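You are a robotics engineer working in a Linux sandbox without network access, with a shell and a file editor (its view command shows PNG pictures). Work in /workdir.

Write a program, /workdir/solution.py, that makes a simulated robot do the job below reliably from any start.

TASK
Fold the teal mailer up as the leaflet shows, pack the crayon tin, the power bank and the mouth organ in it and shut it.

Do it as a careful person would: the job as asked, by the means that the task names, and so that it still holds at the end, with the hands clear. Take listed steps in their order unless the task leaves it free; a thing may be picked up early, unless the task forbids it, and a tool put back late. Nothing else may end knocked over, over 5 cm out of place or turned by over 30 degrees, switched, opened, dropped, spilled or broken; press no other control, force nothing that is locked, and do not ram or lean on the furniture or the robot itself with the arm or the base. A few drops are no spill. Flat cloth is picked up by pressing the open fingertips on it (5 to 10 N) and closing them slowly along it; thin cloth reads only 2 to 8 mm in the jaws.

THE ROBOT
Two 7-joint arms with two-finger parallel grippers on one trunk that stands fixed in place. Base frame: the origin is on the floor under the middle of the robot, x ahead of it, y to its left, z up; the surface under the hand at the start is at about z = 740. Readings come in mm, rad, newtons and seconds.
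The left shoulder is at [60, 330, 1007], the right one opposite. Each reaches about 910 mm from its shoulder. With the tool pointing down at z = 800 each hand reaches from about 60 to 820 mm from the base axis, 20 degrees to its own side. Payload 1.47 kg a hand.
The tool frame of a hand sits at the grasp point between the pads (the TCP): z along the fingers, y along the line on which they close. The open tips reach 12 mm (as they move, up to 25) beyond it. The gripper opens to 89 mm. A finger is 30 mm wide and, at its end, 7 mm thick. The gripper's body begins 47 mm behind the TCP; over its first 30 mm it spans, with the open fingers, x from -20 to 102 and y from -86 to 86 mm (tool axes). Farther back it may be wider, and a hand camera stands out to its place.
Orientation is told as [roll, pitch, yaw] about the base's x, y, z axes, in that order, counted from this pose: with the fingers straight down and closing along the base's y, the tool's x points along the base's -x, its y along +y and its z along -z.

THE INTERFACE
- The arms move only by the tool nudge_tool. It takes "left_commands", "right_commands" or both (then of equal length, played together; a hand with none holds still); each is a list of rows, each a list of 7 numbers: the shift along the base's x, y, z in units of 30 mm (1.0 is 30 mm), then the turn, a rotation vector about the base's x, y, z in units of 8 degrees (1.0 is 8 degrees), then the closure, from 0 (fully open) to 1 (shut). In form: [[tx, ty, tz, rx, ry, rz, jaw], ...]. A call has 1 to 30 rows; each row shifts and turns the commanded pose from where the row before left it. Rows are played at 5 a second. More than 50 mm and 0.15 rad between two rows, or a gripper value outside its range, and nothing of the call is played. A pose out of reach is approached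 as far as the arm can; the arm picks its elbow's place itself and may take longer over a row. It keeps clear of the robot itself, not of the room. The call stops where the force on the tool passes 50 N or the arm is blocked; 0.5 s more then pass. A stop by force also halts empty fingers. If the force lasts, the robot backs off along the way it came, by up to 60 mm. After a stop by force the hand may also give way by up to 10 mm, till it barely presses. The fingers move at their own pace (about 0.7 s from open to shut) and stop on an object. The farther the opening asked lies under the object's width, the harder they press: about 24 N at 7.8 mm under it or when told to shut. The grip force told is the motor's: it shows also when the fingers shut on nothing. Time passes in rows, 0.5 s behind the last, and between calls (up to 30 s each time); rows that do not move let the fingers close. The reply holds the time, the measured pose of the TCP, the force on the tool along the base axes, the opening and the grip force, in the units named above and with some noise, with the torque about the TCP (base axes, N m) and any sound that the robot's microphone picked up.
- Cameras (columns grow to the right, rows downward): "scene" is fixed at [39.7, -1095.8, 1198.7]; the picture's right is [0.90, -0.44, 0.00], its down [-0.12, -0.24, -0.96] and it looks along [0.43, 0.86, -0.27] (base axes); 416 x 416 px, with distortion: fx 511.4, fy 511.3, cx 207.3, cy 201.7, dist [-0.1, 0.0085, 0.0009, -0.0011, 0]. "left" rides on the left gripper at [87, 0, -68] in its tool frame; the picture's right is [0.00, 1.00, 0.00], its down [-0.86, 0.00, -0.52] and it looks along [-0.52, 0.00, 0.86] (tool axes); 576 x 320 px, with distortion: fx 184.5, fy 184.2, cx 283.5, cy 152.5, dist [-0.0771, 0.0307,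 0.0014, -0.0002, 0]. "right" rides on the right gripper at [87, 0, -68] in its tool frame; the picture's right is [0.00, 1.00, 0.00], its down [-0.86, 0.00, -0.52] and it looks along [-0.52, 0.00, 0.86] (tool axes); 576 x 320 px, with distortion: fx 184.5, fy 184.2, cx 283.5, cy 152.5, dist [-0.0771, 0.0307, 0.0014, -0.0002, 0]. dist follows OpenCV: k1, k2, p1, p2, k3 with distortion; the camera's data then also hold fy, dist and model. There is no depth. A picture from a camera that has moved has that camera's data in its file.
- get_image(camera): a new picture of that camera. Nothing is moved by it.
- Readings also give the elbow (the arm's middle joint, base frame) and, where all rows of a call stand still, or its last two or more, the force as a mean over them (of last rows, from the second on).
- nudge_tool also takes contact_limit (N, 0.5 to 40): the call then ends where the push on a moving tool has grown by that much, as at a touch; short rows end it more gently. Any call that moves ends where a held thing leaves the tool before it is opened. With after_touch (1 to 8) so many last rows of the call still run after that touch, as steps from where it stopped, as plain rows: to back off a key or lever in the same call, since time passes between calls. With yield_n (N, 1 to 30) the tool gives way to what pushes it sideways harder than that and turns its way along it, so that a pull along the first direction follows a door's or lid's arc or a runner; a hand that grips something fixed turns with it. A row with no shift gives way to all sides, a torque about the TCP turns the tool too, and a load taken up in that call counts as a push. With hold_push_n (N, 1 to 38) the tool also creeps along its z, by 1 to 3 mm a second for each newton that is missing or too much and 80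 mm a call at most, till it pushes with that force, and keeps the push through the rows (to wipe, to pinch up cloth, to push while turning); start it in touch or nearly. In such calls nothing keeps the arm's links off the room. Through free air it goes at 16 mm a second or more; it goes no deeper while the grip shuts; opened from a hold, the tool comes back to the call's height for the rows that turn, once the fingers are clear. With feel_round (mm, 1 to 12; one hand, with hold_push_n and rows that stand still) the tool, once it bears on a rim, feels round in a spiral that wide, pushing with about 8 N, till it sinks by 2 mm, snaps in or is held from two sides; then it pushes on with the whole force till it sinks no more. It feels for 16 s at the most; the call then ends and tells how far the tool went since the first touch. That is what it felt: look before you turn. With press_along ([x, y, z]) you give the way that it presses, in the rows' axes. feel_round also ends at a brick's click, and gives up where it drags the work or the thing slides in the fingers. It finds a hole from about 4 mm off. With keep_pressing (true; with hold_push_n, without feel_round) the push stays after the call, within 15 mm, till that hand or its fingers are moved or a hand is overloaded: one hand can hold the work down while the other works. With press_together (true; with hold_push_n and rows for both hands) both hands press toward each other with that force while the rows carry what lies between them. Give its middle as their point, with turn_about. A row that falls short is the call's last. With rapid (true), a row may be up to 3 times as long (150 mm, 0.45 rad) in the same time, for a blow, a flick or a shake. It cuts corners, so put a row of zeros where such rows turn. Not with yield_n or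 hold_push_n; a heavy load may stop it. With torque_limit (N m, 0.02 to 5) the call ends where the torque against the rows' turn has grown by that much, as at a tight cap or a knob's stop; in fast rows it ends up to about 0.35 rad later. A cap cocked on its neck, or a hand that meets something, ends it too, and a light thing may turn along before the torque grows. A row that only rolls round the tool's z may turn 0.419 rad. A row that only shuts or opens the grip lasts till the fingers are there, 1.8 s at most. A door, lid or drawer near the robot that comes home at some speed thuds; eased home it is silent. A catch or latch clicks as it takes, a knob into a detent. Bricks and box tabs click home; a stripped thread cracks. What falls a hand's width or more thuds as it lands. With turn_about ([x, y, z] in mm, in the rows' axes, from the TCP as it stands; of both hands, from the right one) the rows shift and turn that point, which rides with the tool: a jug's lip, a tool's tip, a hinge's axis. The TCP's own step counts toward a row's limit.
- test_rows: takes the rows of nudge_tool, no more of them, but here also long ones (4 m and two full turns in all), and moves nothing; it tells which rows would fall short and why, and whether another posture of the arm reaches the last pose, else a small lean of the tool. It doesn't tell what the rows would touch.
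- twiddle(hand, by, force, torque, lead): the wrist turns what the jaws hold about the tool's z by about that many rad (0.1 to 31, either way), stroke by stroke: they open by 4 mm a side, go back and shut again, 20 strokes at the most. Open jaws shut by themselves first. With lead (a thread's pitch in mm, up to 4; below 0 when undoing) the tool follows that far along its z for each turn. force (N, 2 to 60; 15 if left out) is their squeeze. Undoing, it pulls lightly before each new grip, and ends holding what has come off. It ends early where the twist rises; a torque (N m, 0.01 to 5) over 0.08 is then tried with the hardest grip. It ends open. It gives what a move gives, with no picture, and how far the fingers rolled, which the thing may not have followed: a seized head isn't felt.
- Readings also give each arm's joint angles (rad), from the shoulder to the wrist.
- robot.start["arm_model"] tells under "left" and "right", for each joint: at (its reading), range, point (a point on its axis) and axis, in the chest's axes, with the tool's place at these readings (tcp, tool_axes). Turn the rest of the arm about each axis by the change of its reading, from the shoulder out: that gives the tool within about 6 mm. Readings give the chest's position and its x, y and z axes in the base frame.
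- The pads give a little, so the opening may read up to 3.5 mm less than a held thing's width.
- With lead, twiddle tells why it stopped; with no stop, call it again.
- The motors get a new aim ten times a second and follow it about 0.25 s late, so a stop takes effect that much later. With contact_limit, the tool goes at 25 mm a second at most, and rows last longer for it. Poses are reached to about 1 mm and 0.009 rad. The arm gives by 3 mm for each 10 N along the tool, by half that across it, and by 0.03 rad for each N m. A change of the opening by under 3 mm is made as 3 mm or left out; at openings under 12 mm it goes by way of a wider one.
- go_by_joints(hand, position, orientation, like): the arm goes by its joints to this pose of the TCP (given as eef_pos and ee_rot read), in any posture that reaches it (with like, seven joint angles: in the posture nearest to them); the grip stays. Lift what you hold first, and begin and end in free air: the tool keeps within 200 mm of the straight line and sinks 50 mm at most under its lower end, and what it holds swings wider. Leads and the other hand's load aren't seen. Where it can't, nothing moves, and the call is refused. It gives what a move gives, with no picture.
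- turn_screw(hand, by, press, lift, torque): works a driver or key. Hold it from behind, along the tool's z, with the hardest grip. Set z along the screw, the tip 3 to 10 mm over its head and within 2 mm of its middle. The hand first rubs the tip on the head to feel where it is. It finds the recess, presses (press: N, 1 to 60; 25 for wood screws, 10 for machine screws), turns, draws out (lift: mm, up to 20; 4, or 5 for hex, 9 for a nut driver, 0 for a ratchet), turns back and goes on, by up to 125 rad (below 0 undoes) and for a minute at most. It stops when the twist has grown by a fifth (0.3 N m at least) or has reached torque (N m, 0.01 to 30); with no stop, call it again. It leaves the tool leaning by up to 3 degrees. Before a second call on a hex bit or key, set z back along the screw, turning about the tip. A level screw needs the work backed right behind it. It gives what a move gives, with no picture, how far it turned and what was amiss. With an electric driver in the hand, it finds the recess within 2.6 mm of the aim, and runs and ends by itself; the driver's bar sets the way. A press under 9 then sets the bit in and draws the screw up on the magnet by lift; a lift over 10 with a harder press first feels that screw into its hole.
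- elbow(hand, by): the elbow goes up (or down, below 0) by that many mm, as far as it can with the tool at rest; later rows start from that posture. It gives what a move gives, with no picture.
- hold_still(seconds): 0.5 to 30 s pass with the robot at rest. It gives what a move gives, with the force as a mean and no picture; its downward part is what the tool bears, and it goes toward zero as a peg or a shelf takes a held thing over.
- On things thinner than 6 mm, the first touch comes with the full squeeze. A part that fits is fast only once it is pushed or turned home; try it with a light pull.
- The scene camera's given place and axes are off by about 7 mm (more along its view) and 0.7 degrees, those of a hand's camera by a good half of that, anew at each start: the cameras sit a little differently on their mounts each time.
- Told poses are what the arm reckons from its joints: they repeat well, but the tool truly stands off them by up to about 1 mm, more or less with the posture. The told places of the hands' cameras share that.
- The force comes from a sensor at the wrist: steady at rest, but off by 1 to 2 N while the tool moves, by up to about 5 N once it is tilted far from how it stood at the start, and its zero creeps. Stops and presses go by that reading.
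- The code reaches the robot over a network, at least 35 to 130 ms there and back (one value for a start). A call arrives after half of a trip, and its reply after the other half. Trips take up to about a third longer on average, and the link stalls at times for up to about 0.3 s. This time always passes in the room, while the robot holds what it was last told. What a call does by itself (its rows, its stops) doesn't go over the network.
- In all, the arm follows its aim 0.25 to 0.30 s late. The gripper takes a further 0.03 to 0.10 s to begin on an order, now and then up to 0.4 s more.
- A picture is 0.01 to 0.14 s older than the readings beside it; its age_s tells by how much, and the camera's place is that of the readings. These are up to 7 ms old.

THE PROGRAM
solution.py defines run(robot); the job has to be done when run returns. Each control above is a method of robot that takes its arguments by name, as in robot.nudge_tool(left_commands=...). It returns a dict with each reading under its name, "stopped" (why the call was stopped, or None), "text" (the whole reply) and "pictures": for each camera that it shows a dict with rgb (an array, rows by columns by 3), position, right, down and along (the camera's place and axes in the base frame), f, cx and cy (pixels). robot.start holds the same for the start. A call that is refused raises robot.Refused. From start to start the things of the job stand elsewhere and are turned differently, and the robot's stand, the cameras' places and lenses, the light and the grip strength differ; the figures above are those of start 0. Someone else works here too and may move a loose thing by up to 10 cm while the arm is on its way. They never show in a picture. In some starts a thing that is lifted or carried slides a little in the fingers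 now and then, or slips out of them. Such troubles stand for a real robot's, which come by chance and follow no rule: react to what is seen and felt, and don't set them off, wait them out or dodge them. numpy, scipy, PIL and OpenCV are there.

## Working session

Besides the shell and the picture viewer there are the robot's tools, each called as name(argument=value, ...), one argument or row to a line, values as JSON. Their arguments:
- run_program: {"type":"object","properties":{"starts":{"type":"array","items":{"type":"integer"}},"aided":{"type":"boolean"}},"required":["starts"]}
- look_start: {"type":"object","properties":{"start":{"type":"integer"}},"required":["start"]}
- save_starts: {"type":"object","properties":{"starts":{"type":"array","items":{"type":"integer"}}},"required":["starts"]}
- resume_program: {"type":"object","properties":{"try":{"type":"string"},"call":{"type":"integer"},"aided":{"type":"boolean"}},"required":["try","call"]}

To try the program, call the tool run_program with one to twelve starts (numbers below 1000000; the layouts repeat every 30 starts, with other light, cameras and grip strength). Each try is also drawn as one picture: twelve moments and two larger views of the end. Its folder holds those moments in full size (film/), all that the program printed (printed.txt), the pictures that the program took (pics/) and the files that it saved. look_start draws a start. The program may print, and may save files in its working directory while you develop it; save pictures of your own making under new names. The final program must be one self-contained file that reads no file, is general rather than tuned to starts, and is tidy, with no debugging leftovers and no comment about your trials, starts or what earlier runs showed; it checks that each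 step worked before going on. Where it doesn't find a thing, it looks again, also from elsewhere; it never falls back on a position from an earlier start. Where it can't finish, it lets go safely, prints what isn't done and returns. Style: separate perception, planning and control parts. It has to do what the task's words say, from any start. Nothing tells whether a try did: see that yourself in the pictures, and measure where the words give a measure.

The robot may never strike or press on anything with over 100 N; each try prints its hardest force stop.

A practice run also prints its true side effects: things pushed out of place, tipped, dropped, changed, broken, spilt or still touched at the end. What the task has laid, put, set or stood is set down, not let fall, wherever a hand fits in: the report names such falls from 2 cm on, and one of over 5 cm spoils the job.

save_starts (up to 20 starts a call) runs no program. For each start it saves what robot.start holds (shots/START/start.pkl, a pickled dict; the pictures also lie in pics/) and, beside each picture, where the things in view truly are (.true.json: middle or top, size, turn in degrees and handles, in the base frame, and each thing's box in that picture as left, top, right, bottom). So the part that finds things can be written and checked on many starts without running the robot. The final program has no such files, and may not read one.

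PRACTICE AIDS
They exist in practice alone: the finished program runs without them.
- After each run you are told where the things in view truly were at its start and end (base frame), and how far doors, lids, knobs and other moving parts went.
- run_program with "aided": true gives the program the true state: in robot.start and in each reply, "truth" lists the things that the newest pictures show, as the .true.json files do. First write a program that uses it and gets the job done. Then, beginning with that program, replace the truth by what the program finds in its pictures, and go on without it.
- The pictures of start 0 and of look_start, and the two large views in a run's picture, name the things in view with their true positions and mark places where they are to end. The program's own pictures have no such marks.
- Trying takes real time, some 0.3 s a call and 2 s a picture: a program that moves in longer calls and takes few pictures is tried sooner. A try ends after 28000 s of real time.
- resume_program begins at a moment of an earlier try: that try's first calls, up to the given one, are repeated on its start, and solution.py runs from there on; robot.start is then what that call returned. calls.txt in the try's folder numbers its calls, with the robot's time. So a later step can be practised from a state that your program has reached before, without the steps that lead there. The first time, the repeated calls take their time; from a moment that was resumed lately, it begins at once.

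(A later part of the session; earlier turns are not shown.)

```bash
        arms, other, outward = self.arms, OTHER[hand], SIDE[hand]
        if not self.locked:
            self.slide_to(SIDES_OVERHANG)
        box = self.mailer
        holder, way = floor_hold(box, other), flap_lift_way(box, hand, [-12])
        start = shifted(way[0], box, x=outward * 22)
        arms.travel({other: raised(holder, 80), hand: raised(start, 60)}, 215)
        self.hold(other, holder, 25)
        arms.move({hand: [start, None] + way}, speed=80)
        arms.move({hand: flap_lift_way(box, hand, sweep(-12, 20)[1:]) + [None]}, speed=60)
        arms.move({hand: flap_lift_way(box, hand, sweep(20, 128)[1:]) + [None]}, speed=70)
        arms.wait(3)
        way = flap_lift_way(box, hand, sweep(128, 40)[1:])
        arms.move({hand: way + [shifted(way[-1], box, x=outward * 110)]}, speed=120)

        clicks = arms.clicks
        way = flap_roll_way(box, hand)
        arms.move({hand: [shifted(way[0], box, x=outward * 25, z=10), way[0]]}, speed=100)
        arms.move({hand: way[1:] + [None]}, speed=50)
        arms.move({hand: [straddle(box, hand, z, ROLL_OPENING, 2.3) for z in (60, 22)] + [None]}, speed=25)
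        for opening in (24, 13, 13):
            arms.move({hand: [straddle(box, hand, 22, opening, 0.5), None, None]}, speed=30)
        arms.move({hand: [opened(straddle(box, hand, 22, 10, 0), 8), None, None]}, speed=30)
        arms.move({hand: [opened(arms.pose(hand), 40), None, None]})
        arms.move({hand: [raised(arms.pose(hand), 70)]}, speed=60)
        self.press_wall_top(hand)
        arms.lift(other, 90)
        self.folds.update({f"{hand} {part}": UPRIGHT for part in ("outer", "top", "inner")})
        if arms.clicks > clicks:
            self.locked.add(hand)
        self.look("lid", f"{hand} outer")

    def press_wall_top(self, hand):
        arms = self.arms
        top = self.mailer.hand(hand, (87, -2, BOX_HEIGHT + 2), spin=180, front=5)
        arms.move({hand: [raised(top, 25), None, None, raised(top, 6)]}, speed=100)
        for depth in (1, 4, 7):
            if arms.force(hand)[2] < 15:
                arms.move({hand: [raised(top, -depth), None]}, speed=20)
        arms.move({hand: [raised(top, 40)]}, speed=60)

    def crease_tuck(self):
        arms, box, lid = self.arms, self.mailer, self.folds["lid"]
        holder, grip = wall_hold(box), opened(tuck_grip(box, lid, 0), 50)
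        arms.travel({"left": raised(holder, 60), "right": backed_off(grip, 90)}, 230)
        self.hold("left", holder, 10)
        arms.move({"right": [grip, None]}, speed=100)
        arms.set_opening("right", 0)
        arms.move({"right": [tuck_grip(box, lid, tuck) for tuck in sweep(0, 142, 7)[1:]] + [None]}, speed=80)
        arms.wait(15)
        arms.move({"right": [tuck_grip(box, lid, tuck) for tuck in sweep(142, 88, 7)[1:]] + [None]}, speed=80)
        arms.set_opening("right", 20)
        arms.move({"right": [backed_off(arms.pose("right"), 100)], "left": [raised(holder, 60)]})
        self.folds.update({"tuck": 85, "right wing": -12})
        self.look("lid", "tuck", "right wing")

    def crease_wings(self):
        """Both hands bend the wings up, then take them from the side and clamp them against the lid."""
        arms, box, lid = self.arms, self.mailer, self.folds["lid"]

        def both(way, speed):
            arms.move({hand: way(hand) + [None] for hand in HANDS}, speed=speed)

        def pinch(*states):
            return lambda hand: [wing_pinch(box, hand, lid, *np.atleast_1d(state)) for state in states]

        def clamp(*states):
            return lambda hand: [wing_clamp(box, hand, lid, *state) for state in states]
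        arms.travel({hand: backed_off(wing_pinch(box, hand, lid, 0, 50), 70) for hand in HANDS}, 215)
        both(pinch((0, 50)), 100)
        arms.move({hand: pinch(0)(hand) for hand in HANDS})
        both(pinch(*sweep(0, 93, 7)[1:]), 100)
        arms.wait(5)
        both(pinch(*sweep(93, 56, 7)[1:]), 100)
        arms.move({hand: pinch((56, 20))(hand) for hand in HANDS})
        both(lambda hand: [backed_off(arms.pose(hand), 50)] + clamp((160, 8, 38), (130, 8, 38))(hand), 200)
        both(clamp((95, 8, 38), (75, 1, 31), (50, 0, 30)), 50)
        both(clamp((50, 0, 15), (50, 0, 15)), 30)
        arms.wait(12)
        both(clamp((50, 2, 32), (85, 4, 34), (160, 4, 34)), 60)
        self.folds.update({"left wing": 96, "right wing": 96})
        self.look("lid", "tuck", "left wing", "right wing")

    def shut_lid(self):
        """The right hand brings the lid over, squeezes the tuck flap behind the front wall and presses it home."""
        arms, box, lid = self.arms, self.mailer, min(self.folds["lid"], 45)

        def tongs(*state):
            return lid_tongs(box, *state)

        def reach(angle):
            return np.interp(angle, [-40, 0, 50], [100, 92, 62])
        holder, start = wall_hold(box), shifted(tongs(lid, reach(lid)), box, y=14)
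        arms.travel({"left": raised(holder, 60), "right": raised(start, 80)}, 230)
        self.hold("left", holder, 10)
        arms.move({"right": [start]}, speed=100)
        arms.move({"right": [tongs(angle, reach(angle)) for angle in sweep(lid, 50, 8)] + [None]}, speed=60)
        for state in ((50, 62, None, 80), (50, 62, None, 70), (51, 61, 98), (53, 58, 112)):
            arms.move({"right": [opened(tongs(*state), arms.asked["right"]), None, tongs(*state), None]}, speed=30)
        for state in ((57, 54, 114), (62, 49, 113), (68, 42, 108)):
            arms.move({"right": [tongs(*state), None]}, speed=30)
        opening = arms.asked["right"]

        def pressing(y, z):
            return box.hand("right", (0, y - opening / 2, z), spin=270, opening=opening)
        arms.move({"right": [pressing(6, 80), pressing(-8, 78), pressing(-30, 74), None]}, speed=30)
        for z in (70, 68, 66):
            if arms.force("right")[2] < 8:
                arms.move({"right": [pressing(-32, z), None]}, speed=30)
        arms.wait(10)
        arms.move({"right": [pressing(-32, 140)], "left": [None, raised(holder, 60)]}, speed=60)
        self.folds.update({"lid": UPRIGHT, "tuck": UPRIGHT})
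        self.look("lid", "tuck")


def run(robot):
    Job(robot).run()
E
cat > dev/dbg.py <<'E'

import pickle,sys,time,traceback
LOG=open('log.txt','w')
def log(*a): print(*a,file=LOG,flush=True)
SHORT={'left':'L','right':'R','front':'f','back':'b','wall':'W','ear':'E','outer':'o','inner':'i','top':'t','lid':'Lid','wing':'Wg','tuck':'Tk','flap':''}
DBG={'F':None,'last':{},'calls':0,'known':{},'job':None,'n':0}
def sh(k): return ''.join(SHORT.get(w,w) for w in k.split()).replace('LidWg','Wg')
def truth(a=None):
    for t in (a or DBG['job'].arms).reading.get('truth',[]): DBG['known'][t['name'].replace('teal mailer ','')]=t
    return DBG['known']
def true_folds():
    m={'front wall':'front','back wall':'back','tuck flap':'tuck'}
    return {m.get(k,k.replace(' wall top',' top').replace(' wall','').replace(' lid wing',' wing')):t['now'] for k,t in truth().items() if 'now' in t}
def angs(a,all=False):
    now={sh(k):t['now'] for k,t in sorted(truth(a).items()) if 'now' in t}
    ch={k:v for k,v in now.items() if abs(v-(0 if all else DBG['last'].get(k,0)))>1.5}
    DBG['last'].update(ch)
    return ' '.join('%s=%.0f'%kv for kv in ch.items())
def true_frame():
    t=truth()['teal mailer']; return Frame(t['centre'][0],t['centre'][1],740,t['yaw'])
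def I(v): return ','.join('%.0f'%(x+1e-9) for x in v).replace('-0,','0,')
def st(a,tag,hs=HANDS,j=False):
    F=DBG['job'].mailer or Frame(0,0,740,0)
    o=['#%d %.0fs'%(DBG['calls'],a.reading['clock']),tag]
    for h in hs:
        o.append(f"{h[0]}({I(F.to_local(a.tip(h)))})")
        f=F.R.T@a.force(h)
        if np.linalg.norm(f)>2.5: o.append(f"F({I(f)})")
        if 1<a.opening(h)<87: o.append('o%.0f'%a.opening(h))
        J=np.degrees(a.reading[h+'_joint angles'])
        if j or J[5]<5 or abs(J[6])>170: o.append('J'+I(J))
    T=truth(a); m=T.get('teal mailer')
    if m:
        s='M(%s)y%.0f t%.0f'%(I(F.to_local(m['centre'])),wrap(m['yaw']-F.yaw),m['tilt'])
        if s!=DBG.get('M'): o.append(s)
        DBG['M']=s
    for t in THINGS:
        if t.name in T:
            c=np.array(T[t.name]['centre'])
            if np.linalg.norm(c-DBG.get(t.name,0))>4: o.append('%s(%s)y%.0f t%.0f'%(t.name.split()[1],I(c),T[t.name]['yaw'],T[t.name]['tilt'])); DBG[t.name]=c
    o.append(angs(a))
    if a.reading.get('stopped'): o.append('STOP '+a.reading['stopped'][:70])
    o+=DBG.pop('sounds',[])
    log(*o)
def _wrap(name):
    f=getattr(Arms,name)
    def g(self,*args,**kw):
        fr=sys._getframe(1)
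        while fr.f_code.co_name in('travel','lift','set_opening','both','g','hold'): fr=fr.f_back
        hs=list(args[0]) if name=='move' else [args[0]] if name in('hold_down','touch') else []
        try: return f(self,*args,**kw)
        finally: st(self,'%s:%s'%(fr.f_code.co_name[:12],name[:4] if name!='move' else fr.f_lineno),hs)
    setattr(Arms,name,g)
for _n in('move','hold_down','wait','touch'): _wrap(_n)
_picture=Arms.picture
def picture(self,hand):
    p=_picture(self,hand); J=DBG['job']; fr=sys._getframe(1)
    while fr.f_code.co_name.startswith('<'): fr=fr.f_back
    q={**p,'pose':tuple(p['pose']),'rgb':cv2.imencode('.png',np.ascontiguousarray(p['rgb']))[1],'truth':dict(truth(self)),'fresh':[t['name'] for t in self.reading.get('truth',[])],'who':fr.f_code.co_name+'<'+fr.f_back.f_code.co_name,'guess':J.mailer and (*J.mailer.origin,J.mailer.yaw),'folds':dict(J.folds),'call':DBG['calls']}
    with open('pictures.pkl','ab') as f: pickle.dump(q,f)
    return p
Arms.picture=picture
class Counted:
    def __init__(s,r,n=0): s.r=r; s.start=r.start; s.Refused=r.Refused; DBG['calls']=n
    def __getattr__(s,k):
        f=getattr(s.r,k)
        def g(**kw):
            DBG['calls']+=1; r=f(**kw)
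            DBG.setdefault('sounds',[]).extend('SOUND '+l[:60] for l in r.get('text','').split('\n') if 'heard' in l)
            return r
        return g
_attempt=Job.attempt
def attempt(self,what,*a,**k):
    log('==== #%d'%DBG['calls'],what,angs(self.arms,True)); save_state(self,what); return _attempt(self,what,*a,**k)
Job.attempt=attempt
def save_state(J,what):
    fr=lambda f:f and (*f.origin,f.yaw)
    S={'what':what,'table':fr(J.table),'mailer':fr(J.mailer),'folds':dict(J.folds),'places':{t.name:fr(f) for t,f in J.places.items()},'packed':[t.name for t in J.packed],'locked':list(J.locked),'asked':dict(J.arms.asked),'known':DBG['known'],'depth':J.free_depth(np.arange(-500,501,20.)),'eyes':getattr(J.eyes,'mounts',None)}
    pickle.dump(S,open('state%d.pkl'%DBG['calls'],'wb'))
def load_state(J,path):
    S=pickle.load(open(path,'rb')); fr=lambda f:f and Frame(*f); th={t.name:t for t in THINGS}
    J.table=fr(S['table']); J.mailer=fr(S['mailer']); J.folds=S['folds']; J.places={th[n]:fr(f) for n,f in S['places'].items()}
    J.packed+=[th[n] for n in S['packed']]; J.locked|=set(S['locked']); J.arms.asked=S['asked']; DBG['known']=S['known']
    J.free_depth=lambda x:np.interp(x,np.arange(-500,501,20.),S['depth'])
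    if S['eyes'] is not None: J.eyes.mounts=S['eyes']
    steps=J.steps(); i=[s[0] for s in steps].index(S['what']); J.steps=lambda:steps[i:]; J.survey=lambda:None
E
cat > dev/stub.py <<'E'
class TruthEyes(Eyes):
    def find_blank(s,p): return true_frame()
    def measure_mailer(s,p,frame,folds,creases):
        T=true_folds(); return true_frame(),{**folds,**{c:T[c] for c in creases if c in T}}
    def find_thing(s,thing,p,*a):
        t=truth().get(thing.name); return t and Frame(*t['centre'][:2],740,t['yaw'])
def run(robot):
    J=DBG['job']=Job(Counted(robot)); J.eyes=TruthEyes(); J.run(); log('END',angs(J.arms,True))
E
cat > /tmp/o2.py <<'E'
import sys; sys.path.insert(0,'dev')
from vis import *
ims=[]
for s in range(0,30,2):
    S=pickle.load(open(f'shots/{s}/start.pkl','rb')); ims.append(cv2.resize(S['pictures']['right']['rgb'],None,fx=0.7,fy=0.7,interpolation=cv2.INTER_AREA))
ims.append(ims[0]*0)
cv2.imwrite('z.png',np.vstack([np.hstack(ims[i:i+4]) for i in range(0,16,4)])[...,::-1])
E
python3 /tmp/o2.py; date
```

```text
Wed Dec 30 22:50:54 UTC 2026
```

View /workdir/z.png

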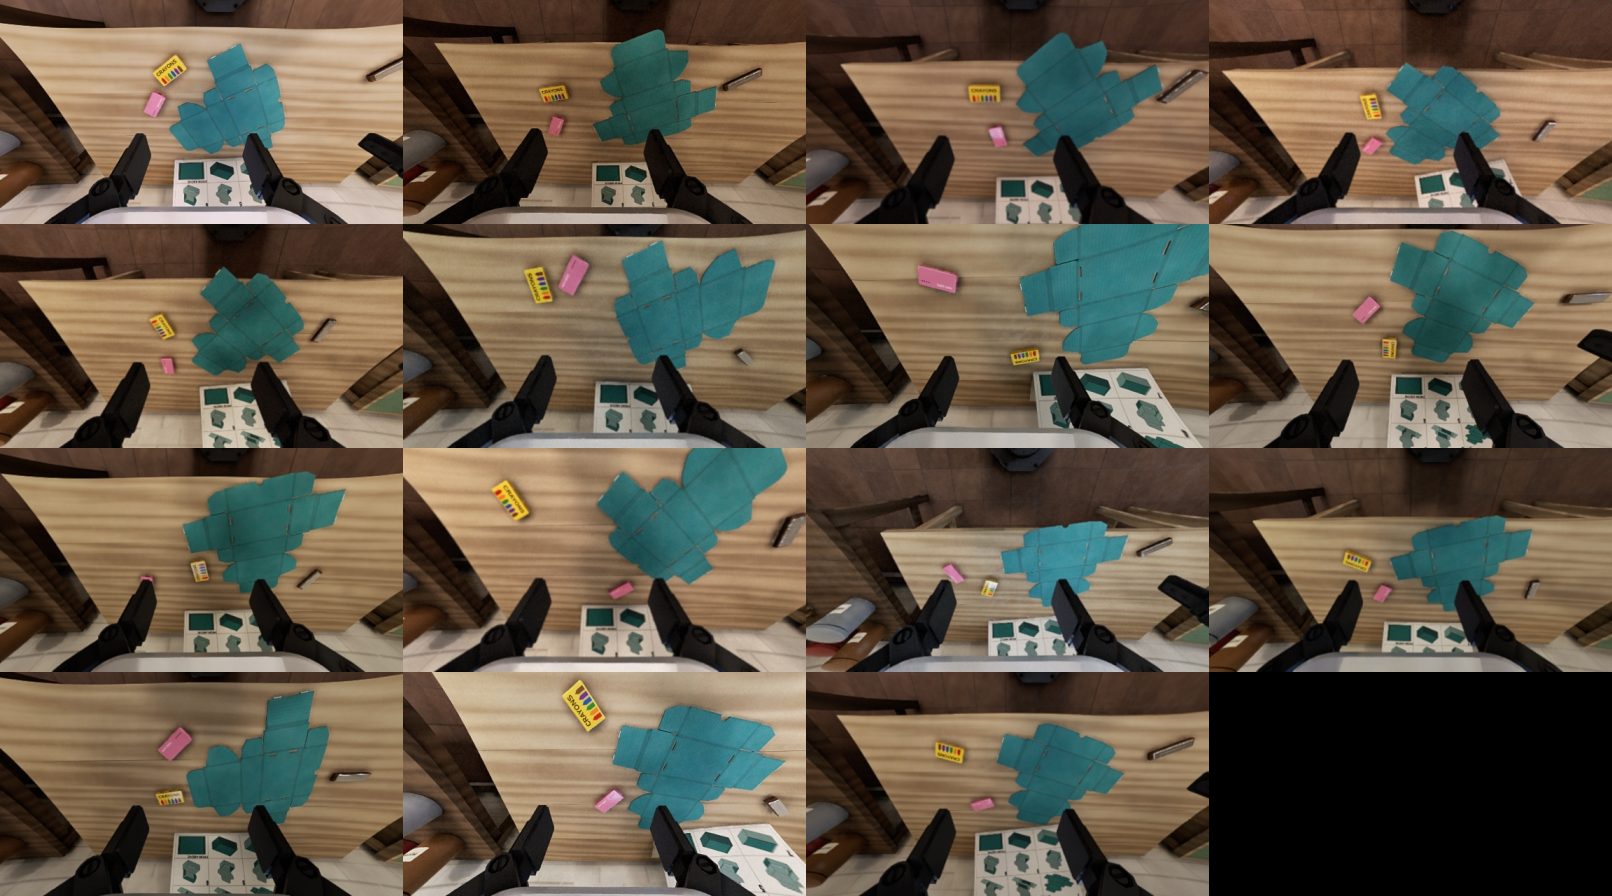

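```bash
cd /workdir; ls dev; cat mk; cat dev/a_geometry.py dev/b_control.py
```

```text
a_geometry.py
b_control.py
c_model.py
dbg.py
e_plan.py
f_job.py
kin.py
last.py
old
ops.py
stub.py
vis.py
x1.py
x2.py
x3.py
x4.py
#!/bin/bash
# mk exp.py : library + debug helpers + experiment
cd /workdir; cat dev/[a-f]_*.py dev/dbg.py "$@" > solution.py && python3 -m py_compile solution.py
"""Fold the teal mailer, pack it and shut it.

Lengths are in mm and angles in degrees. The mailer's frame has its origin on the table under the middle
of the mailer's floor, X to the mailer's right, Y toward its lid and Z up.
"""
import re
from collections import namedtuple

import cv2
import numpy as np
from scipy.optimize import least_squares
from scipy.spatial.transform import Rotation

# ======================================================================================== geometry

HANDS = ("left", "right")
SIDE = {"left": -1, "right": 1}
OTHER = {"left": "right", "right": "left"}
TOOL_DOWN = np.diag([-1.0, 1.0, -1.0])
TABLE_HEIGHT = 740.0
FULL_OPENING = 88.7
FINGER_HALF_WIDTH = 15.7

Pose = namedtuple("Pose", "p R opening")


class Mishap(Exception):
    """A motion did not go as planned; its step may be tried again."""


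class Unfinished(Exception):
    """A step of the job could not be done."""


def sin(angle):
    return np.sin(np.radians(angle))


def cos(angle):
    return np.cos(np.radians(angle))


def wrap(angle, period=360.0):
    return (angle + period / 2) % period - period / 2


def turn(axis, angle):
    """Rotation matrix about the axis 'x', 'y' or 'z'."""
    return Rotation.from_euler(axis, angle, degrees=True).as_matrix()


def tip_length(opening):
    """How far the fingertips reach beyond the TCP."""
    return np.sqrt(55.0 ** 2 - (opening / 2 - 9.0) ** 2) - 29.8


class Frame:
    """A level frame: an origin and a turn about the vertical."""

    def __init__(self, x, y, z, yaw):
        self.origin = np.array([x, y, z], float)
        self.yaw = float(yaw)
        self.R = turn("z", yaw)

    def to_base(self, points):
        return np.asarray(points, float) @ self.R.T + self.origin

    def to_local(self, points):
        return (np.asarray(points, float) - self.origin) @ self.R

    def shifted(self, x, y, turned=0.0):
        """The frame that stands at (x, y) in this one."""
        return Frame(*self.to_base([x, y, 0.0]), self.yaw + turned)

    def place_of(self, other):
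        """The x, y and turn of another frame in this one."""
        return (*self.to_local(other.origin)[:2], wrap(other.yaw - self.yaw))

    def hand(self, hand, point, spin=0.0, out=0.0, front=0.0, opening=0.0, at=(0.0, 0.0, 0.0), side=None):
        """The pose that brings the spot `at` of the fingertips (tool axes) to `point`.

        All is given as for the right hand and mirrored for the left. With no angles the fingers point down
        and close along X, the camera toward the front; `spin` turns the camera inward, `out` then leans
        the hand to its own side and `front` to the front.
        """
        s = side or SIDE[hand]
        R = self.R @ turn("x", front) @ turn("y", s * out) @ turn("z", 90 - s * spin) @ TOOL_DOWN
        spot = np.array([at[0], s * at[1], at[2] + tip_length(opening)])
        return Pose(self.to_base([s * point[0], point[1], point[2]]) - R @ spot, R, opening)


def split_attitude(hand, R):
    """An attitude as its lean (a rotation vector) and its turn about the vertical, within the wrist's range."""
    axis = np.cross([0.0, 0.0, -1.0], R[:, 2])
    size = np.linalg.norm(axis)
    lean = axis / size * np.arctan2(size, -R[2, 2]) if size > 1e-9 else np.zeros(3)
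    level = Rotation.from_rotvec(-lean).as_matrix() @ R @ TOOL_DOWN
    middle = -SIDE[hand] * (140.0 + 0.9 * max(0.0, SIDE[hand] * np.degrees(lean[0])))
    return lean, middle + wrap(np.degrees(np.arctan2(level[1, 0], level[0, 0])) - middle)


def join_attitude(lean, twist):
    return Rotation.from_rotvec(lean).as_matrix() @ turn("z", twist) @ TOOL_DOWN


def raised(pose, by):
    return pose._replace(p=pose.p + [0.0, 0.0, by])



def shifted(pose, frame, x=0.0, y=0.0, z=0.0):
    return pose._replace(p=pose.p + frame.R @ [x, y, z])


def backed_off(pose, by):
    return pose._replace(p=pose.p - pose.R[:, 2] * by)


def opened(pose, opening):
    return pose._replace(opening=opening)


def sweep(start, end, step=10.0):
    return np.linspace(start, end, max(1, int(np.ceil(abs(end - start) / step))) + 1)

# ========================================================================================= control

class Arms:
    """Moves the two hands along lists of poses."""

    ROW_SHIFT, ROW_TURN, ROWS_PER_CALL, ROWS_PER_SECOND = 30.0, 8.0, 30, 5.0
    SIDE_STIFFNESS, PRESS_STIFFNESS = 1.8, 1.7

    def __init__(self, robot):
        self.robot = robot
        self.reading = robot.start
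        self.asked = {hand: min(robot.start[hand + "_opening"], FULL_OPENING) for hand in HANDS}
        self.slack = {hand: np.zeros(3) for hand in HANDS}
        self.clicks = 0

    def pose(self, hand):
        R = Rotation.from_euler("xyz", self.reading[hand + "_ee_rot"]).as_matrix() @ TOOL_DOWN
        return Pose(np.array(self.reading[hand + "_eef_pos"], float), R, self.asked[hand])

    def tip(self, hand):
        pose = self.pose(hand)
        return pose.p + pose.R[:, 2] * tip_length(self.opening(hand))

    def force(self, hand):
        return np.array(self.reading[hand + "_ft_force"], float)

    def opening(self, hand):
        return self.reading[hand + "_opening"]

    def _row(self, shift, twist, opening):
        jaw = np.clip(1 - opening / FULL_OPENING, 0, 1)
        return [float(v) for v in (*(shift / self.ROW_SHIFT), *(np.degrees(twist) / self.ROW_TURN), jaw)]

    def _rows(self, ways, speed):
        """Rows for all hands, which pass their n-th poses together, and the leg that each row belongs to."""
        here = {hand: self.pose(hand)._replace(p=self.pose(hand).p + self.slack[hand]) for hand in ways}
        rows, leg_of_row = {hand: [] for hand in ways}, []
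        for i in range(max(len(way) for way in ways.values())):
            goals = {hand: way[i] if i < len(way) and way[i] else here[hand] for hand, way in ways.items()}
            legs, count = {}, 1.0
            for hand, goal in goals.items():
                lean0, twist0 = split_attitude(hand, here[hand].R)
                lean1, twist1 = split_attitude(hand, goal.R)
                legs[hand] = lean0, twist0, lean1 - lean0, twist1 - twist0
                angle = np.hypot(np.degrees(np.linalg.norm(lean1 - lean0)), twist1 - twist0)
                length = np.linalg.norm(goal.p - here[hand].p)
                count = max(count, length * self.ROWS_PER_SECOND / speed, angle / 7.5)
            count = int(np.ceil(count - 1e-6))
            leg_of_row += [i] * count
            for hand, goal in goals.items():
                lean, twist, more_lean, more_twist = legs[hand]
                last = here[hand].R
                for k in range(1, count + 1):
                    R = join_attitude(lean + more_lean * k / count, twist + more_twist * k / count)
                    step = Rotation.from_matrix(R @ last.T).as_rotvec()
                    rows[hand].append(self._row((goal.p - here[hand].p) / count, step, goal.opening))
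                    last = R
            here = goals
        for hand, way in ways.items():
            self.asked[hand] = here[hand].opening
            if any(way):
                self.slack[hand] = np.zeros(3)
        return rows, leg_of_row

    def _note(self, reply):
        self.reading = {**self.reading, "stopped": None, **reply}
        self.clicks += sum(line.count("click") for line in reply["text"].splitlines() if line.startswith("heard"))

    def _play(self, ways, speed, **options):
        """Plays the ways; returns why they were stopped and in which leg, or None."""
        rows, leg_of_row = self._rows(ways, speed)
        for i in range(0, len(leg_of_row), self.ROWS_PER_CALL):
            commands = {hand + "_commands": r[i:i + self.ROWS_PER_CALL] for hand, r in rows.items()}
            self._note(self.robot.nudge_tool(**commands, **options))
            if self.reading["stopped"]:
                row = re.search(r"row (\d+)", self.reading["stopped"])
                return self.reading["stopped"], leg_of_row[i + int(row.group(1)) - 1 if row else i]
        return None

    def move(self, ways, speed=200.0, carrying=False):
        """Plays the ways ({hand: poses}); None in a way is a short halt. Card that leaves the fingers is no mishap."""
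        for _ in range(4):
            stop = self._play(ways, speed)
            if stop is None:
                return self._check_arrival(ways)
            reason, leg = stop
            if carrying or "left the tool" not in reason:
                raise Mishap(reason)
            ways = {hand: [next((pose for pose in way[leg::-1] if pose), None)] + way[leg + 1:]
                    for hand, way in ways.items()}
        raise Mishap("the motion was stopped again and again")

    def _check_arrival(self, ways):
        for hand, way in ways.items():
            goal = next((pose for pose in reversed(way) if pose), None)
            if goal and np.linalg.norm(goal.p - self.pose(hand).p) > 25.0:
                raise Mishap(f"the {hand} hand fell short")

    def touch(self, hand, goal, force):
        """Goes slowly toward the goal until the hand meets something."""
        self._play({hand: [goal]}, 25.0, contact_limit=force)

    def travel(self, goals, height):
        """Up to `height` over the table, across, and down to the goals ({hand: pose})."""
        def lifted(pose):
            return raised(pose, max(0.0, TABLE_HEIGHT + height - pose.p[2]))
        self.move({hand: [lifted(self.pose(hand)), lifted(goal), goal] for hand, goal in goals.items()})

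    def lift(self, hand, by):
        self.move({hand: [raised(self.pose(hand), by)]})

    def set_opening(self, hand, opening):
        self.move({hand: [opened(self.pose(hand), opening)]})

    def hold_down(self, hand, force):
        """Presses straight down, with no push to the side, and keeps pressing until this hand moves again."""
        still = self._row(np.zeros(3), np.zeros(3), self.asked[hand])
        shift = np.zeros(3)
        for attempt in range(4):
            rows = [self._row(shift, np.zeros(3), self.asked[hand])] + [still] * (2 if attempt else 4)
            self._note(self.robot.nudge_tool(**{hand + "_commands": rows}, hold_push_n=force,
                                             keep_pressing=True, press_along=[0, 0, -1]))
            self.slack[hand] = self.slack[hand] + shift
            shift = self.force(hand) * [1, 1, 0] / self.SIDE_STIFFNESS
            if np.linalg.norm(self.force(hand)[:2]) < 2.0:
                break
        self.slack[hand][2] = -self.force(hand)[2] / self.PRESS_STIFFNESS

    def wait(self, seconds):
        self._note(self.robot.hold_still(seconds=seconds))

    def picture(self, hand):
        """A picture from the camera on this hand, with the hand's name and pose added."""
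        self._note(self.robot.get_image(camera=hand))
        return {**self.reading["pictures"][hand], "hand": hand, "pose": opened(self.pose(hand), self.opening(hand))}
```

```bash
cd /workdir; cat dev/c_model.py dev/e_plan.py
```

```text
# ================================================================================ the mailer's model

CARD = 3.0
WALL_HINGE_Y = 56.5
EAR_HINGE_X = 89.9
SIDE_HINGE_X = 93.2
WING_HINGE_X = 82.0
WALL = 65.1
LID = 109.6
TUCK = 58.3
LID_HINGE_Y = 121.6
TUCK_HINGE_Y = 231.2
BOX_HEIGHT = 68.0
UPRIGHT = 90.0

Thing = namedtuple("Thing", "name length width height")
THINGS = (Thing("crayon tin", 88.0, 50.0, 16.0), Thing("power bank", 90.0, 45.0, 16.0),
          Thing("mouth organ", 100.0, 27.0, 18.0))

Panel = namedtuple("Panel", "parent hinge outward outline")


def _panels():
    """The blank's panels in its flat state: parent, a point of the crease, the way out from it, the outline."""
    def both_sides(half):
        return half + [(-x, y) for x, y in reversed(half)]

    panels = {
        "floor": Panel(None, (0, 0), (0, 0), both_sides([(93.2, -56.5), (93.2, 56.5)])),
        "front": Panel("floor", (0, -56.5), (0, -1),
                       both_sides([(89.9, -56.5), (89.9, -120.5), (11, -120.5), (8, -113.5), (3, -110.5)])),
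        "back": Panel("floor", (0, 56.5), (0, 1), both_sides([(89.9, 56.5), (89.9, 121.6)])),
        "lid": Panel("back", (0, 121.6), (0, 1), both_sides([(82, 121.6), (82, 231.2)])),
        "tuck": Panel("lid", (0, 231.2), (0, 1),
                      both_sides([(78, 231.2), (78, 267), (75, 278), (68, 286), (57, 289.5)])),
    }
    ear = [(89.9, 58.5), (141, 60), (141, 103), (118, 116), (89.9, 118)]
    wing = [(82, 124), (100, 130), (117, 143), (130, 157), (138, 171), (138, 207), (82, 224)]
    for name, s in SIDE.items():
        def add(part, parent, x, outline):
            panels[f"{name} {part}"] = Panel(parent, (s * x, 0), (s, 0), [(s * u, v) for u, v in outline])
        add("front ear", "front", 89.9, [(u, -v) for u, v in ear])
        add("back ear", "back", 89.9, ear)
        add("wing", "lid", 82.0, wing)
        add("outer", "floor", 93.2, [(93.2, -55.5), (158.3, -55.5), (158.3, 55.5), (93.2, 55.5)])
        add("top", f"{name} outer", 158.3, [(158.3, -55), (165.1, -55), (165.1, 55), (158.3, 55)])
        add("inner", f"{name} top", 165.1, [(165.1, -53.5), (227, -50.5), (227, 50.5), (165.1, 53.5)])
    return panels


PANELS = _panels()


def panel_motions(folds):
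    """For each panel the (R, t) that takes its flat points to their place with the creases at `folds`."""
    motions = {}
    for name, panel in PANELS.items():
        if panel.parent is None:
            motions[name] = np.eye(3), np.zeros(3)
            continue
        axis = np.array([panel.outward[1], -panel.outward[0], 0.0])
        own = Rotation.from_rotvec(axis * np.radians(folds.get(name, 0.0))).as_matrix()
        hinge = np.array([*panel.hinge, CARD / 2])
        R, t = motions[panel.parent]
        motions[name] = R @ own, R @ (hinge - own @ hinge) + t
    return motions



def along_outline(outline, spacing):
    """Points along a closed outline, each with the outward normal there."""
    corners = np.array(outline, float)
    sides = np.roll(corners, -1, 0) - corners
    handedness = np.sign(np.sum(corners[:, 0] * sides[:, 1] - corners[:, 1] * sides[:, 0]))
    points, normals = [], []
    for corner, side in zip(corners, sides):
        length = np.linalg.norm(side)
        count = max(1, round(length / spacing))
        points += [corner + side * (k + 0.5) / count for k in range(count)]
        normals += [handedness * np.array([side[1], -side[0]]) / length] * count
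    return np.array(points), np.array(normals)

# ======================================================================================== planning

CAMERA_EDGE = (FINGER_HALF_WIDTH, 0.0, 0.0)
FAR_EDGE = (-FINGER_HALF_WIDTH, 0.0, 0.0)
SKIM = 0.3
WING_GRIP = 60.0
ROLL_OPENING = 36.0
FRONT_OVERHANGS = 87.0
SIDES_OVERHANG = 24.0
WORK_HALF_WIDTH = 365.0
BLANK_MIDDLE = (0.0, 58.0, 0.0)

Stroke = namedtuple("Stroke", "pin angle hand spot normal")


class TurningPlanner:
    """Brings the flat blank round in strokes: one fingertip pins it while the other swings it about that pin.

    Places are complex numbers in the table's frame: real to the right, imaginary back from the near edge.
    """

    STEP, STEPS, BEAM, DEPTH = 8.0, 11, 50, 8
    REACH, SHOULDER = 685.0, (60.0, 330.0)
    HALF_PINS = np.array([78 + 44j, 78 - 44j, 76 - 106j, 76 + 108j, 68 + 217j, 146 + 42j, 146 - 42j,
                          212 + 37j, 212 - 37j, 48 + 275j])
    HALF_SPOTS = np.array([205 - 51.6j, 205 + 51.6j, 141 - 85j, 141 + 85j, 65 - 120.5j, 138 + 189j, 78 + 256j,
                           40 + 289.5j])
    HALF_NORMALS = np.array([-1j, 1j, 1, 1, -1j, 1, 1, 1j])
    PINS, SPOTS, NORMALS = (np.r_[half, -half.conj()] for half in (HALF_PINS, HALF_SPOTS, HALF_NORMALS))
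    RIM = np.concatenate([along_outline(panel.outline, 30.0)[0] @ [1, 1j] for name, panel in PANELS.items()
                          if name.endswith(("ear", "wing", "inner", "tuck", "front"))])

    def __init__(self, table, free_depth, obstacles):
        """free_depth gives for each x how far back the table is free; obstacles are the frames of loose things."""
        self.table, self.free_depth = table, free_depth
        self.obstacles = [complex(*table.place_of(frame)[:2]) for frame in obstacles]

    @staticmethod
    def arrived(x, y, yaw, slack=0.0):
        return abs(x) <= 22 + slack and 60 - slack <= y <= 190 + slack and abs(yaw) <= 8.5 + slack / 3

    def _room(self, points):
        room = np.minimum(self.free_depth(points.real) - 12 - points.imag, 480 - abs(points.real))
        for obstacle in self.obstacles:
            room = np.minimum(room, abs(points - obstacle) - 62)
        return room

    def _reaches(self, hand, points):
        across = SIDE[hand] * points.real
        ahead = points.imag + self.table.origin[0] - self.SHOULDER[0]
        return (np.hypot(ahead, across - self.SHOULDER[1]) < self.REACH) & (across > -120) & (ahead > 170)

    def _strokes(self, origin, yaw):
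        """Yields every possible stroke with the origin and the yaw that it leads to."""
        facing = np.exp(1j * np.radians(yaw))
        pins = (origin + self.PINS * facing)[:, None, None]
        least_room = min(0.0, self._room(origin + self.RIM * facing).min()) - 1.0
        for sense in (1, -1):
            first = self.STEP - wrap(sense * yaw, self.STEP)
            angles = sense * np.r_[0.0, first + self.STEP * np.arange(self.STEPS)]
            turns = np.exp(1j * np.radians(angles))[None, :, None]

            def swung(points):
                return pins + (origin + np.atleast_1d(points) * facing - pins) * turns
            rim, fingers = swung(self.RIM), swung(self.SPOTS + 18 * self.NORMALS)
            lies_well = ((self._room(rim).min(2) >= least_room) & (rim.imag.min(2) > -105)
                         & (swung(1j * BLANK_MIDDLE[1])[..., 0].imag > 100))
            levers = sense * ((self.SPOTS - self.PINS[:, None]).conj() * -self.NORMALS).imag
            usable = (lies_well[..., None] & (levers[:, None] >= 100) & (pins.imag > 25)
                      & (self._room(fingers) > 35) & (abs(fingers - pins) > 150))
            origins = swung(0j)[..., 0]
            scores = np.array([levers[:, None] * np.logical_and.accumulate(
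                usable & self._reaches(hand, fingers) & self._reaches(OTHER[hand], pins)
                & (SIDE[hand] * (fingers - pins).real > 70), axis=1) for hand in HANDS])
            for p, k in zip(*np.nonzero(scores.max((0, 3)) > 0)):
                if k:
                    h, e = np.unravel_index(scores[:, p, k].argmax(), (2, len(self.SPOTS)))
                    yield (Stroke(self.PINS[p], angles[k], HANDS[h], self.SPOTS[e], self.NORMALS[e]),
                           origins[p, k], wrap(yaw + angles[k]))

    def plan(self, blank):
        """The fewest strokes that bring the blank in front of the robot, or those that get it nearest."""
        def remaining(entry):
            _, origin, yaw = entry
            middle = origin + 1j * BLANK_MIDDLE[1] * np.exp(1j * np.radians(yaw))
            return abs(yaw) / 60 + abs(middle - 175j) / 70

        x, y, yaw = self.table.place_of(blank)
        beam, best = [([], complex(x, y), yaw)], None
        for _ in range(self.DEPTH):
            reached = {}
            for strokes, origin, yaw in beam:
                for stroke, new_origin, new_yaw in self._strokes(origin, yaw):
                    cell = round(new_origin.real / 20), round(new_origin.imag / 20), round(new_yaw / self.STEP)
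                    reached.setdefault(cell, (strokes + [stroke], new_origin, new_yaw))
            ranked = sorted(reached.values(), key=remaining)
            for strokes, origin, yaw in ranked:
                if self.arrived(origin.real, origin.imag, yaw):
                    return strokes
            if ranked and (best is None or remaining(ranked[0]) < remaining(best)):
                best = ranked[0]
            beam = ranked[:self.BEAM]
        return best[0] if best else []


def parking_place(table, thing_frame, blank, others):
    """The nearest free place beside the working space, on the thing's own side."""
    x, y, _ = table.place_of(thing_frame)
    rim = blank.to_base(np.c_[TurningPlanner.RIM.real, TurningPlanner.RIM.imag, 0 * TurningPlanner.RIM.real])
    farthest = min(330.0, 690.0 - table.origin[0])

    def cost(place):
        spot = table.to_base([*place, 0.0])
        crowding = sum(max(0.0, 135 - np.linalg.norm(spot - other.origin)) for other in others)
        crowding += max(0.0, 110 - np.linalg.norm(rim - spot, axis=1).min())
        return 10 * crowding + np.hypot(place[0] - x, place[1] - y)
    return table.shifted(*min(((np.sign(x) * u, v) for u in (410, 435, 460, 485) for v in sweep(75, farthest, 20)),
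                              key=cost))


def upright(table, hand, point, direction, nearest_spin, opening=0.0):
    """The hand pointing down at a point of the base frame, its flat sides facing along `direction` (a base yaw)."""
    spin = nearest_spin + wrap(SIDE[hand] * (table.yaw + 90 - direction) - nearest_spin, 180)
    return Frame(*point, table.yaw).hand(hand, (0, 0, 0), spin=spin, opening=opening)


def viewpoint(table, mailer, hand):
    """High beside the mailer, the camera looking across it."""
    x, y, _ = table.to_local(mailer.to_base(BLANK_MIDDLE))
    over = table.shifted(np.clip(x, -120, 120), min(y, 630 - table.origin[0]))
    return over.hand(hand, (130, 0, 240), spin=270, out=15, opening=FULL_OPENING)


def survey_poses(hand):
    """Places from which the hand, turned four ways, sees the whole table."""
    ahead = Frame(0, 0, TABLE_HEIGHT, -90)
    return [ahead.hand(hand, point, spin=spin, opening=FULL_OPENING)
            for point, spin in (((200, 480, 270), 0), ((260, 560, 270), 90), ((200, 570, 250), 180),
                                ((200, 560, 250), 270))]


def stroke_ways(table, blank, stroke):
    """The pinning hand's pose, and the pushing hand's way from beside the card's edge to the stroke's end."""
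    pin = blank.shifted(stroke.pin.real, stroke.pin.imag)
    direction = blank.yaw + np.degrees(np.angle(stroke.normal))
    midway = upright(table, stroke.hand, pin.origin, direction + stroke.angle / 2, 160)

    def pusher(angle, gap):
        arm = stroke.spot + (FINGER_HALF_WIDTH + gap) * stroke.normal - stroke.pin
        point = pin.shifted(0, 0, angle).to_base([arm.real, arm.imag, SKIM + tip_length(0)])
        return Pose(point, turn("z", angle - stroke.angle / 2) @ midway.R, 0.0)
    return (upright(table, OTHER[stroke.hand], pin.origin + [0, 0, 0.5], table.yaw, 270),
            [pusher(0, 10)] + [pusher(angle, 0) for angle in sweep(0, stroke.angle, 3)] + [pusher(stroke.angle, 6)])


def side_flap_push(frame, hand, sense, gap=0.0):
    """The shut hand at the rear edge of its side flap (sense -1) or at the front edge (sense 1)."""
    return frame.hand(hand, (200, -sense * (52 + FINGER_HALF_WIDTH + gap), SKIM), spin=180)


def front_wall_push(frame, hand, gap):
    return frame.hand(hand, (70, -WALL_HINGE_Y - CARD / 2 - FINGER_HALF_WIDTH - gap, 7), spin=180, out=15)


def wing_grip(frame, hand, lid_hinge, lid_slope, opening=0.0, out=84.0):
    """A hand that lies nearly level with a wing between its fingers; lid_hinge is (Y, Z)."""
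    point = (WING_HINGE_X + 10, lid_hinge[0] + WING_GRIP * cos(lid_slope), lid_hinge[1] + WING_GRIP * sin(lid_slope))
    pose = frame.hand(hand, point, spin=180, out=out, front=lid_slope)
    return pose._replace(opening=opening)


def lid_hinge_at(back):
    return WALL_HINGE_Y + WALL * cos(back), CARD / 2 + WALL * sin(back)


def back_wall_way(frame, backs, lid_slopes):
    return [wing_grip(frame, "right", lid_hinge_at(back), slope) for back, slope in zip(backs, lid_slopes)]


def front_wall_way(frame, angles):
    """The shut right hand lifts the front wall from below and folds it over."""
    way = []
    for a in angles:
        point = (62, -WALL_HINGE_Y - 52 * cos(a) - CARD / 2 * sin(a), CARD / 2 * (1 - cos(a)) + 52 * sin(a))
        way.append(frame.hand("right", point, spin=0, front=np.interp(a, [40, 110], [33, 5]), at=FAR_EDGE))
    return way


def front_ear_way(frame, hand, angles):
    """The upright hand turns with the ear and pushes it round with the flat side of its fingers."""
    return [frame.hand(hand, (EAR_HINGE_X + 35 * cos(a) + CARD / 2 * sin(a),
                              -WALL_HINGE_Y - 1 + 35 * sin(a) - CARD / 2 * cos(a), 7),
                       spin=180 - a, at=CAMERA_EDGE) for a in angles]


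def behind_back_ear(frame, hand, x, y):
    return frame.hand(hand, (x, y, 22), spin=180, out=58)


def back_ear_way(frame, hand, angles):
    """The hand reaches in from the side, under the wing, and sweeps the ear round with its tip."""
    way = []
    for a in angles:
        radius = np.interp(a, [90, 120], [32, 42])
        off = FINGER_HALF_WIDTH * abs(cos(a)) + CARD / 2
        point = (EAR_HINGE_X + radius * cos(a) + off * sin(a), WALL_HINGE_Y + 1 - radius * sin(a) + off * cos(a), 16)
        way.append(frame.hand(hand, point, spin=180, out=50, at=(0, -5, 0)))
    return way


def floor_hold(frame, hand):
    """The shut hand on its own side of the floor, leaning away from the other hand."""
    return frame.hand(hand, (56, 3, CARD), spin=270, out=15, at=CAMERA_EDGE)


def flap_point(outer, top, y, reach):
    """A point on the underside of the right inner wall, `reach` from its crease."""
    R, t = panel_motions({"right outer": outer, "right top": top})["right inner"]
    return R @ [PANELS["right inner"].hinge[0] + reach, y, 0.0] + t


def flap_lift_way(frame, hand, angles):
    """The pad of the open hand's outer finger lifts the strip of the side flap that overhangs the table."""
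    return [frame.hand(hand, flap_point(min(a, 90), max(a - 90, 0), -50, np.interp(a, [-12, 20], [55, 48])),
                       spin=180, out=28, front=-10, opening=FULL_OPENING, at=(0, FULL_OPENING / 2, 0))
            for a in angles]


def flap_roll_way(frame, hand):
    """The inner finger rolls the raised side flap over until its inner wall lies level."""
    stations = [(30, 10, 40, 25, -5), (50, 20, 40, 25, -5), (70, 25, 40, 25, 0), (90, 25, 38, 25, 0),
                (90, 45, 34, 22, 3), (90, 65, 31, 15, 6), (90, 80, 29, 8, 8), (90, 90, 29, 3, 10)]
    return [frame.hand(hand, flap_point(outer, top, -8, reach), spin=180, out=out, front=front,
                       opening=ROLL_OPENING, at=(0, -ROLL_OPENING / 2 - 4, 0))
            for outer, top, reach, out, front in stations]


def straddle(frame, hand, height, opening, gap):
    """The hand astride the side wall, its outer pad `gap` from the outer wall."""
    return frame.hand(hand, (SIDE_HINGE_X + CARD / 2 + gap, -8, height), spin=180, front=10, opening=opening,
                      at=(0, opening / 2, 0))


def carried(frame, folds, panel, flat_pose):
    """Where a hand that holds a panel in the flat blank comes to when the creases are at `folds`."""
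    R, t = panel_motions(folds)[panel]
    return Pose(frame.to_base(R @ flat_pose.p + t), frame.R @ R @ flat_pose.R, flat_pose.opening)


def tuck_grip(frame, lid, tuck):
    """The right hand lies level and holds the tuck flap from the side."""
    flat = Frame(0, 0, 0, 0).hand("right", (63, TUCK_HINGE_Y + 43, CARD / 2), spin=0, out=90)
    return carried(frame, {"back": UPRIGHT, "lid": lid, "tuck": tuck}, "tuck", flat)


def wing_pinch(frame, hand, lid, wing, opening=0.0):
    """The hand holds its wing by the faces, at a slant to the wing's crease."""
    s = SIDE[hand]
    spot = Frame(s * (WING_HINGE_X + 34), LID_HINGE_Y + 62, 0, s * 30)
    flat = spot.hand(hand, (0, 0, CARD / 2), spin=180, out=90, opening=opening)
    return carried(frame, {"back": UPRIGHT, "lid": lid, hand + " wing": wing}, hand + " wing", flat)


def wing_clamp(frame, hand, lid, x, behind, opening):
    """The level hand with its tips at `x`: one pad `behind` the lid, the other over the wing."""
    flat = Frame(0, 0, 0, 0).hand(hand, (x, LID_HINGE_Y + 64, opening / 2 - behind), spin=180, out=90, opening=opening)
    return carried(frame, {"back": UPRIGHT, "lid": lid}, "lid", flat)


def wall_hold(frame):
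    """The shut left hand on top of the left wall, leaning out of the lid's way."""
    return frame.hand("left", (91, -10, BOX_HEIGHT), spin=180, out=55, at=(0, 5, 0))


def lid_tongs(frame, lid, reach, tuck=None, opening=FULL_OPENING):
    """The upright right hand: its rear finger on the lid and, if `tuck` is given, its front finger on the tuck flap."""
    motions = panel_motions({"back": UPRIGHT, "lid": lid, "tuck": tuck or 0.0})
    rear, end = (motions["lid"][0] @ [0, LID_HINGE_Y + r, 0] + motions["lid"][1] for r in (reach, LID + 2))
    rear[1] = max(rear[1], end[1])
    if tuck:
        crease, tip = (motions["tuck"][0] @ [0, TUCK_HINGE_Y + r, 0] + motions["tuck"][1] for r in (0, TUCK))
        opening = rear[1] - np.interp(rear[2], [tip[2], crease[2]], [tip[1], crease[1]])
    return frame.hand("right", rear - [0, opening / 2, 0], spin=270, opening=opening)
```

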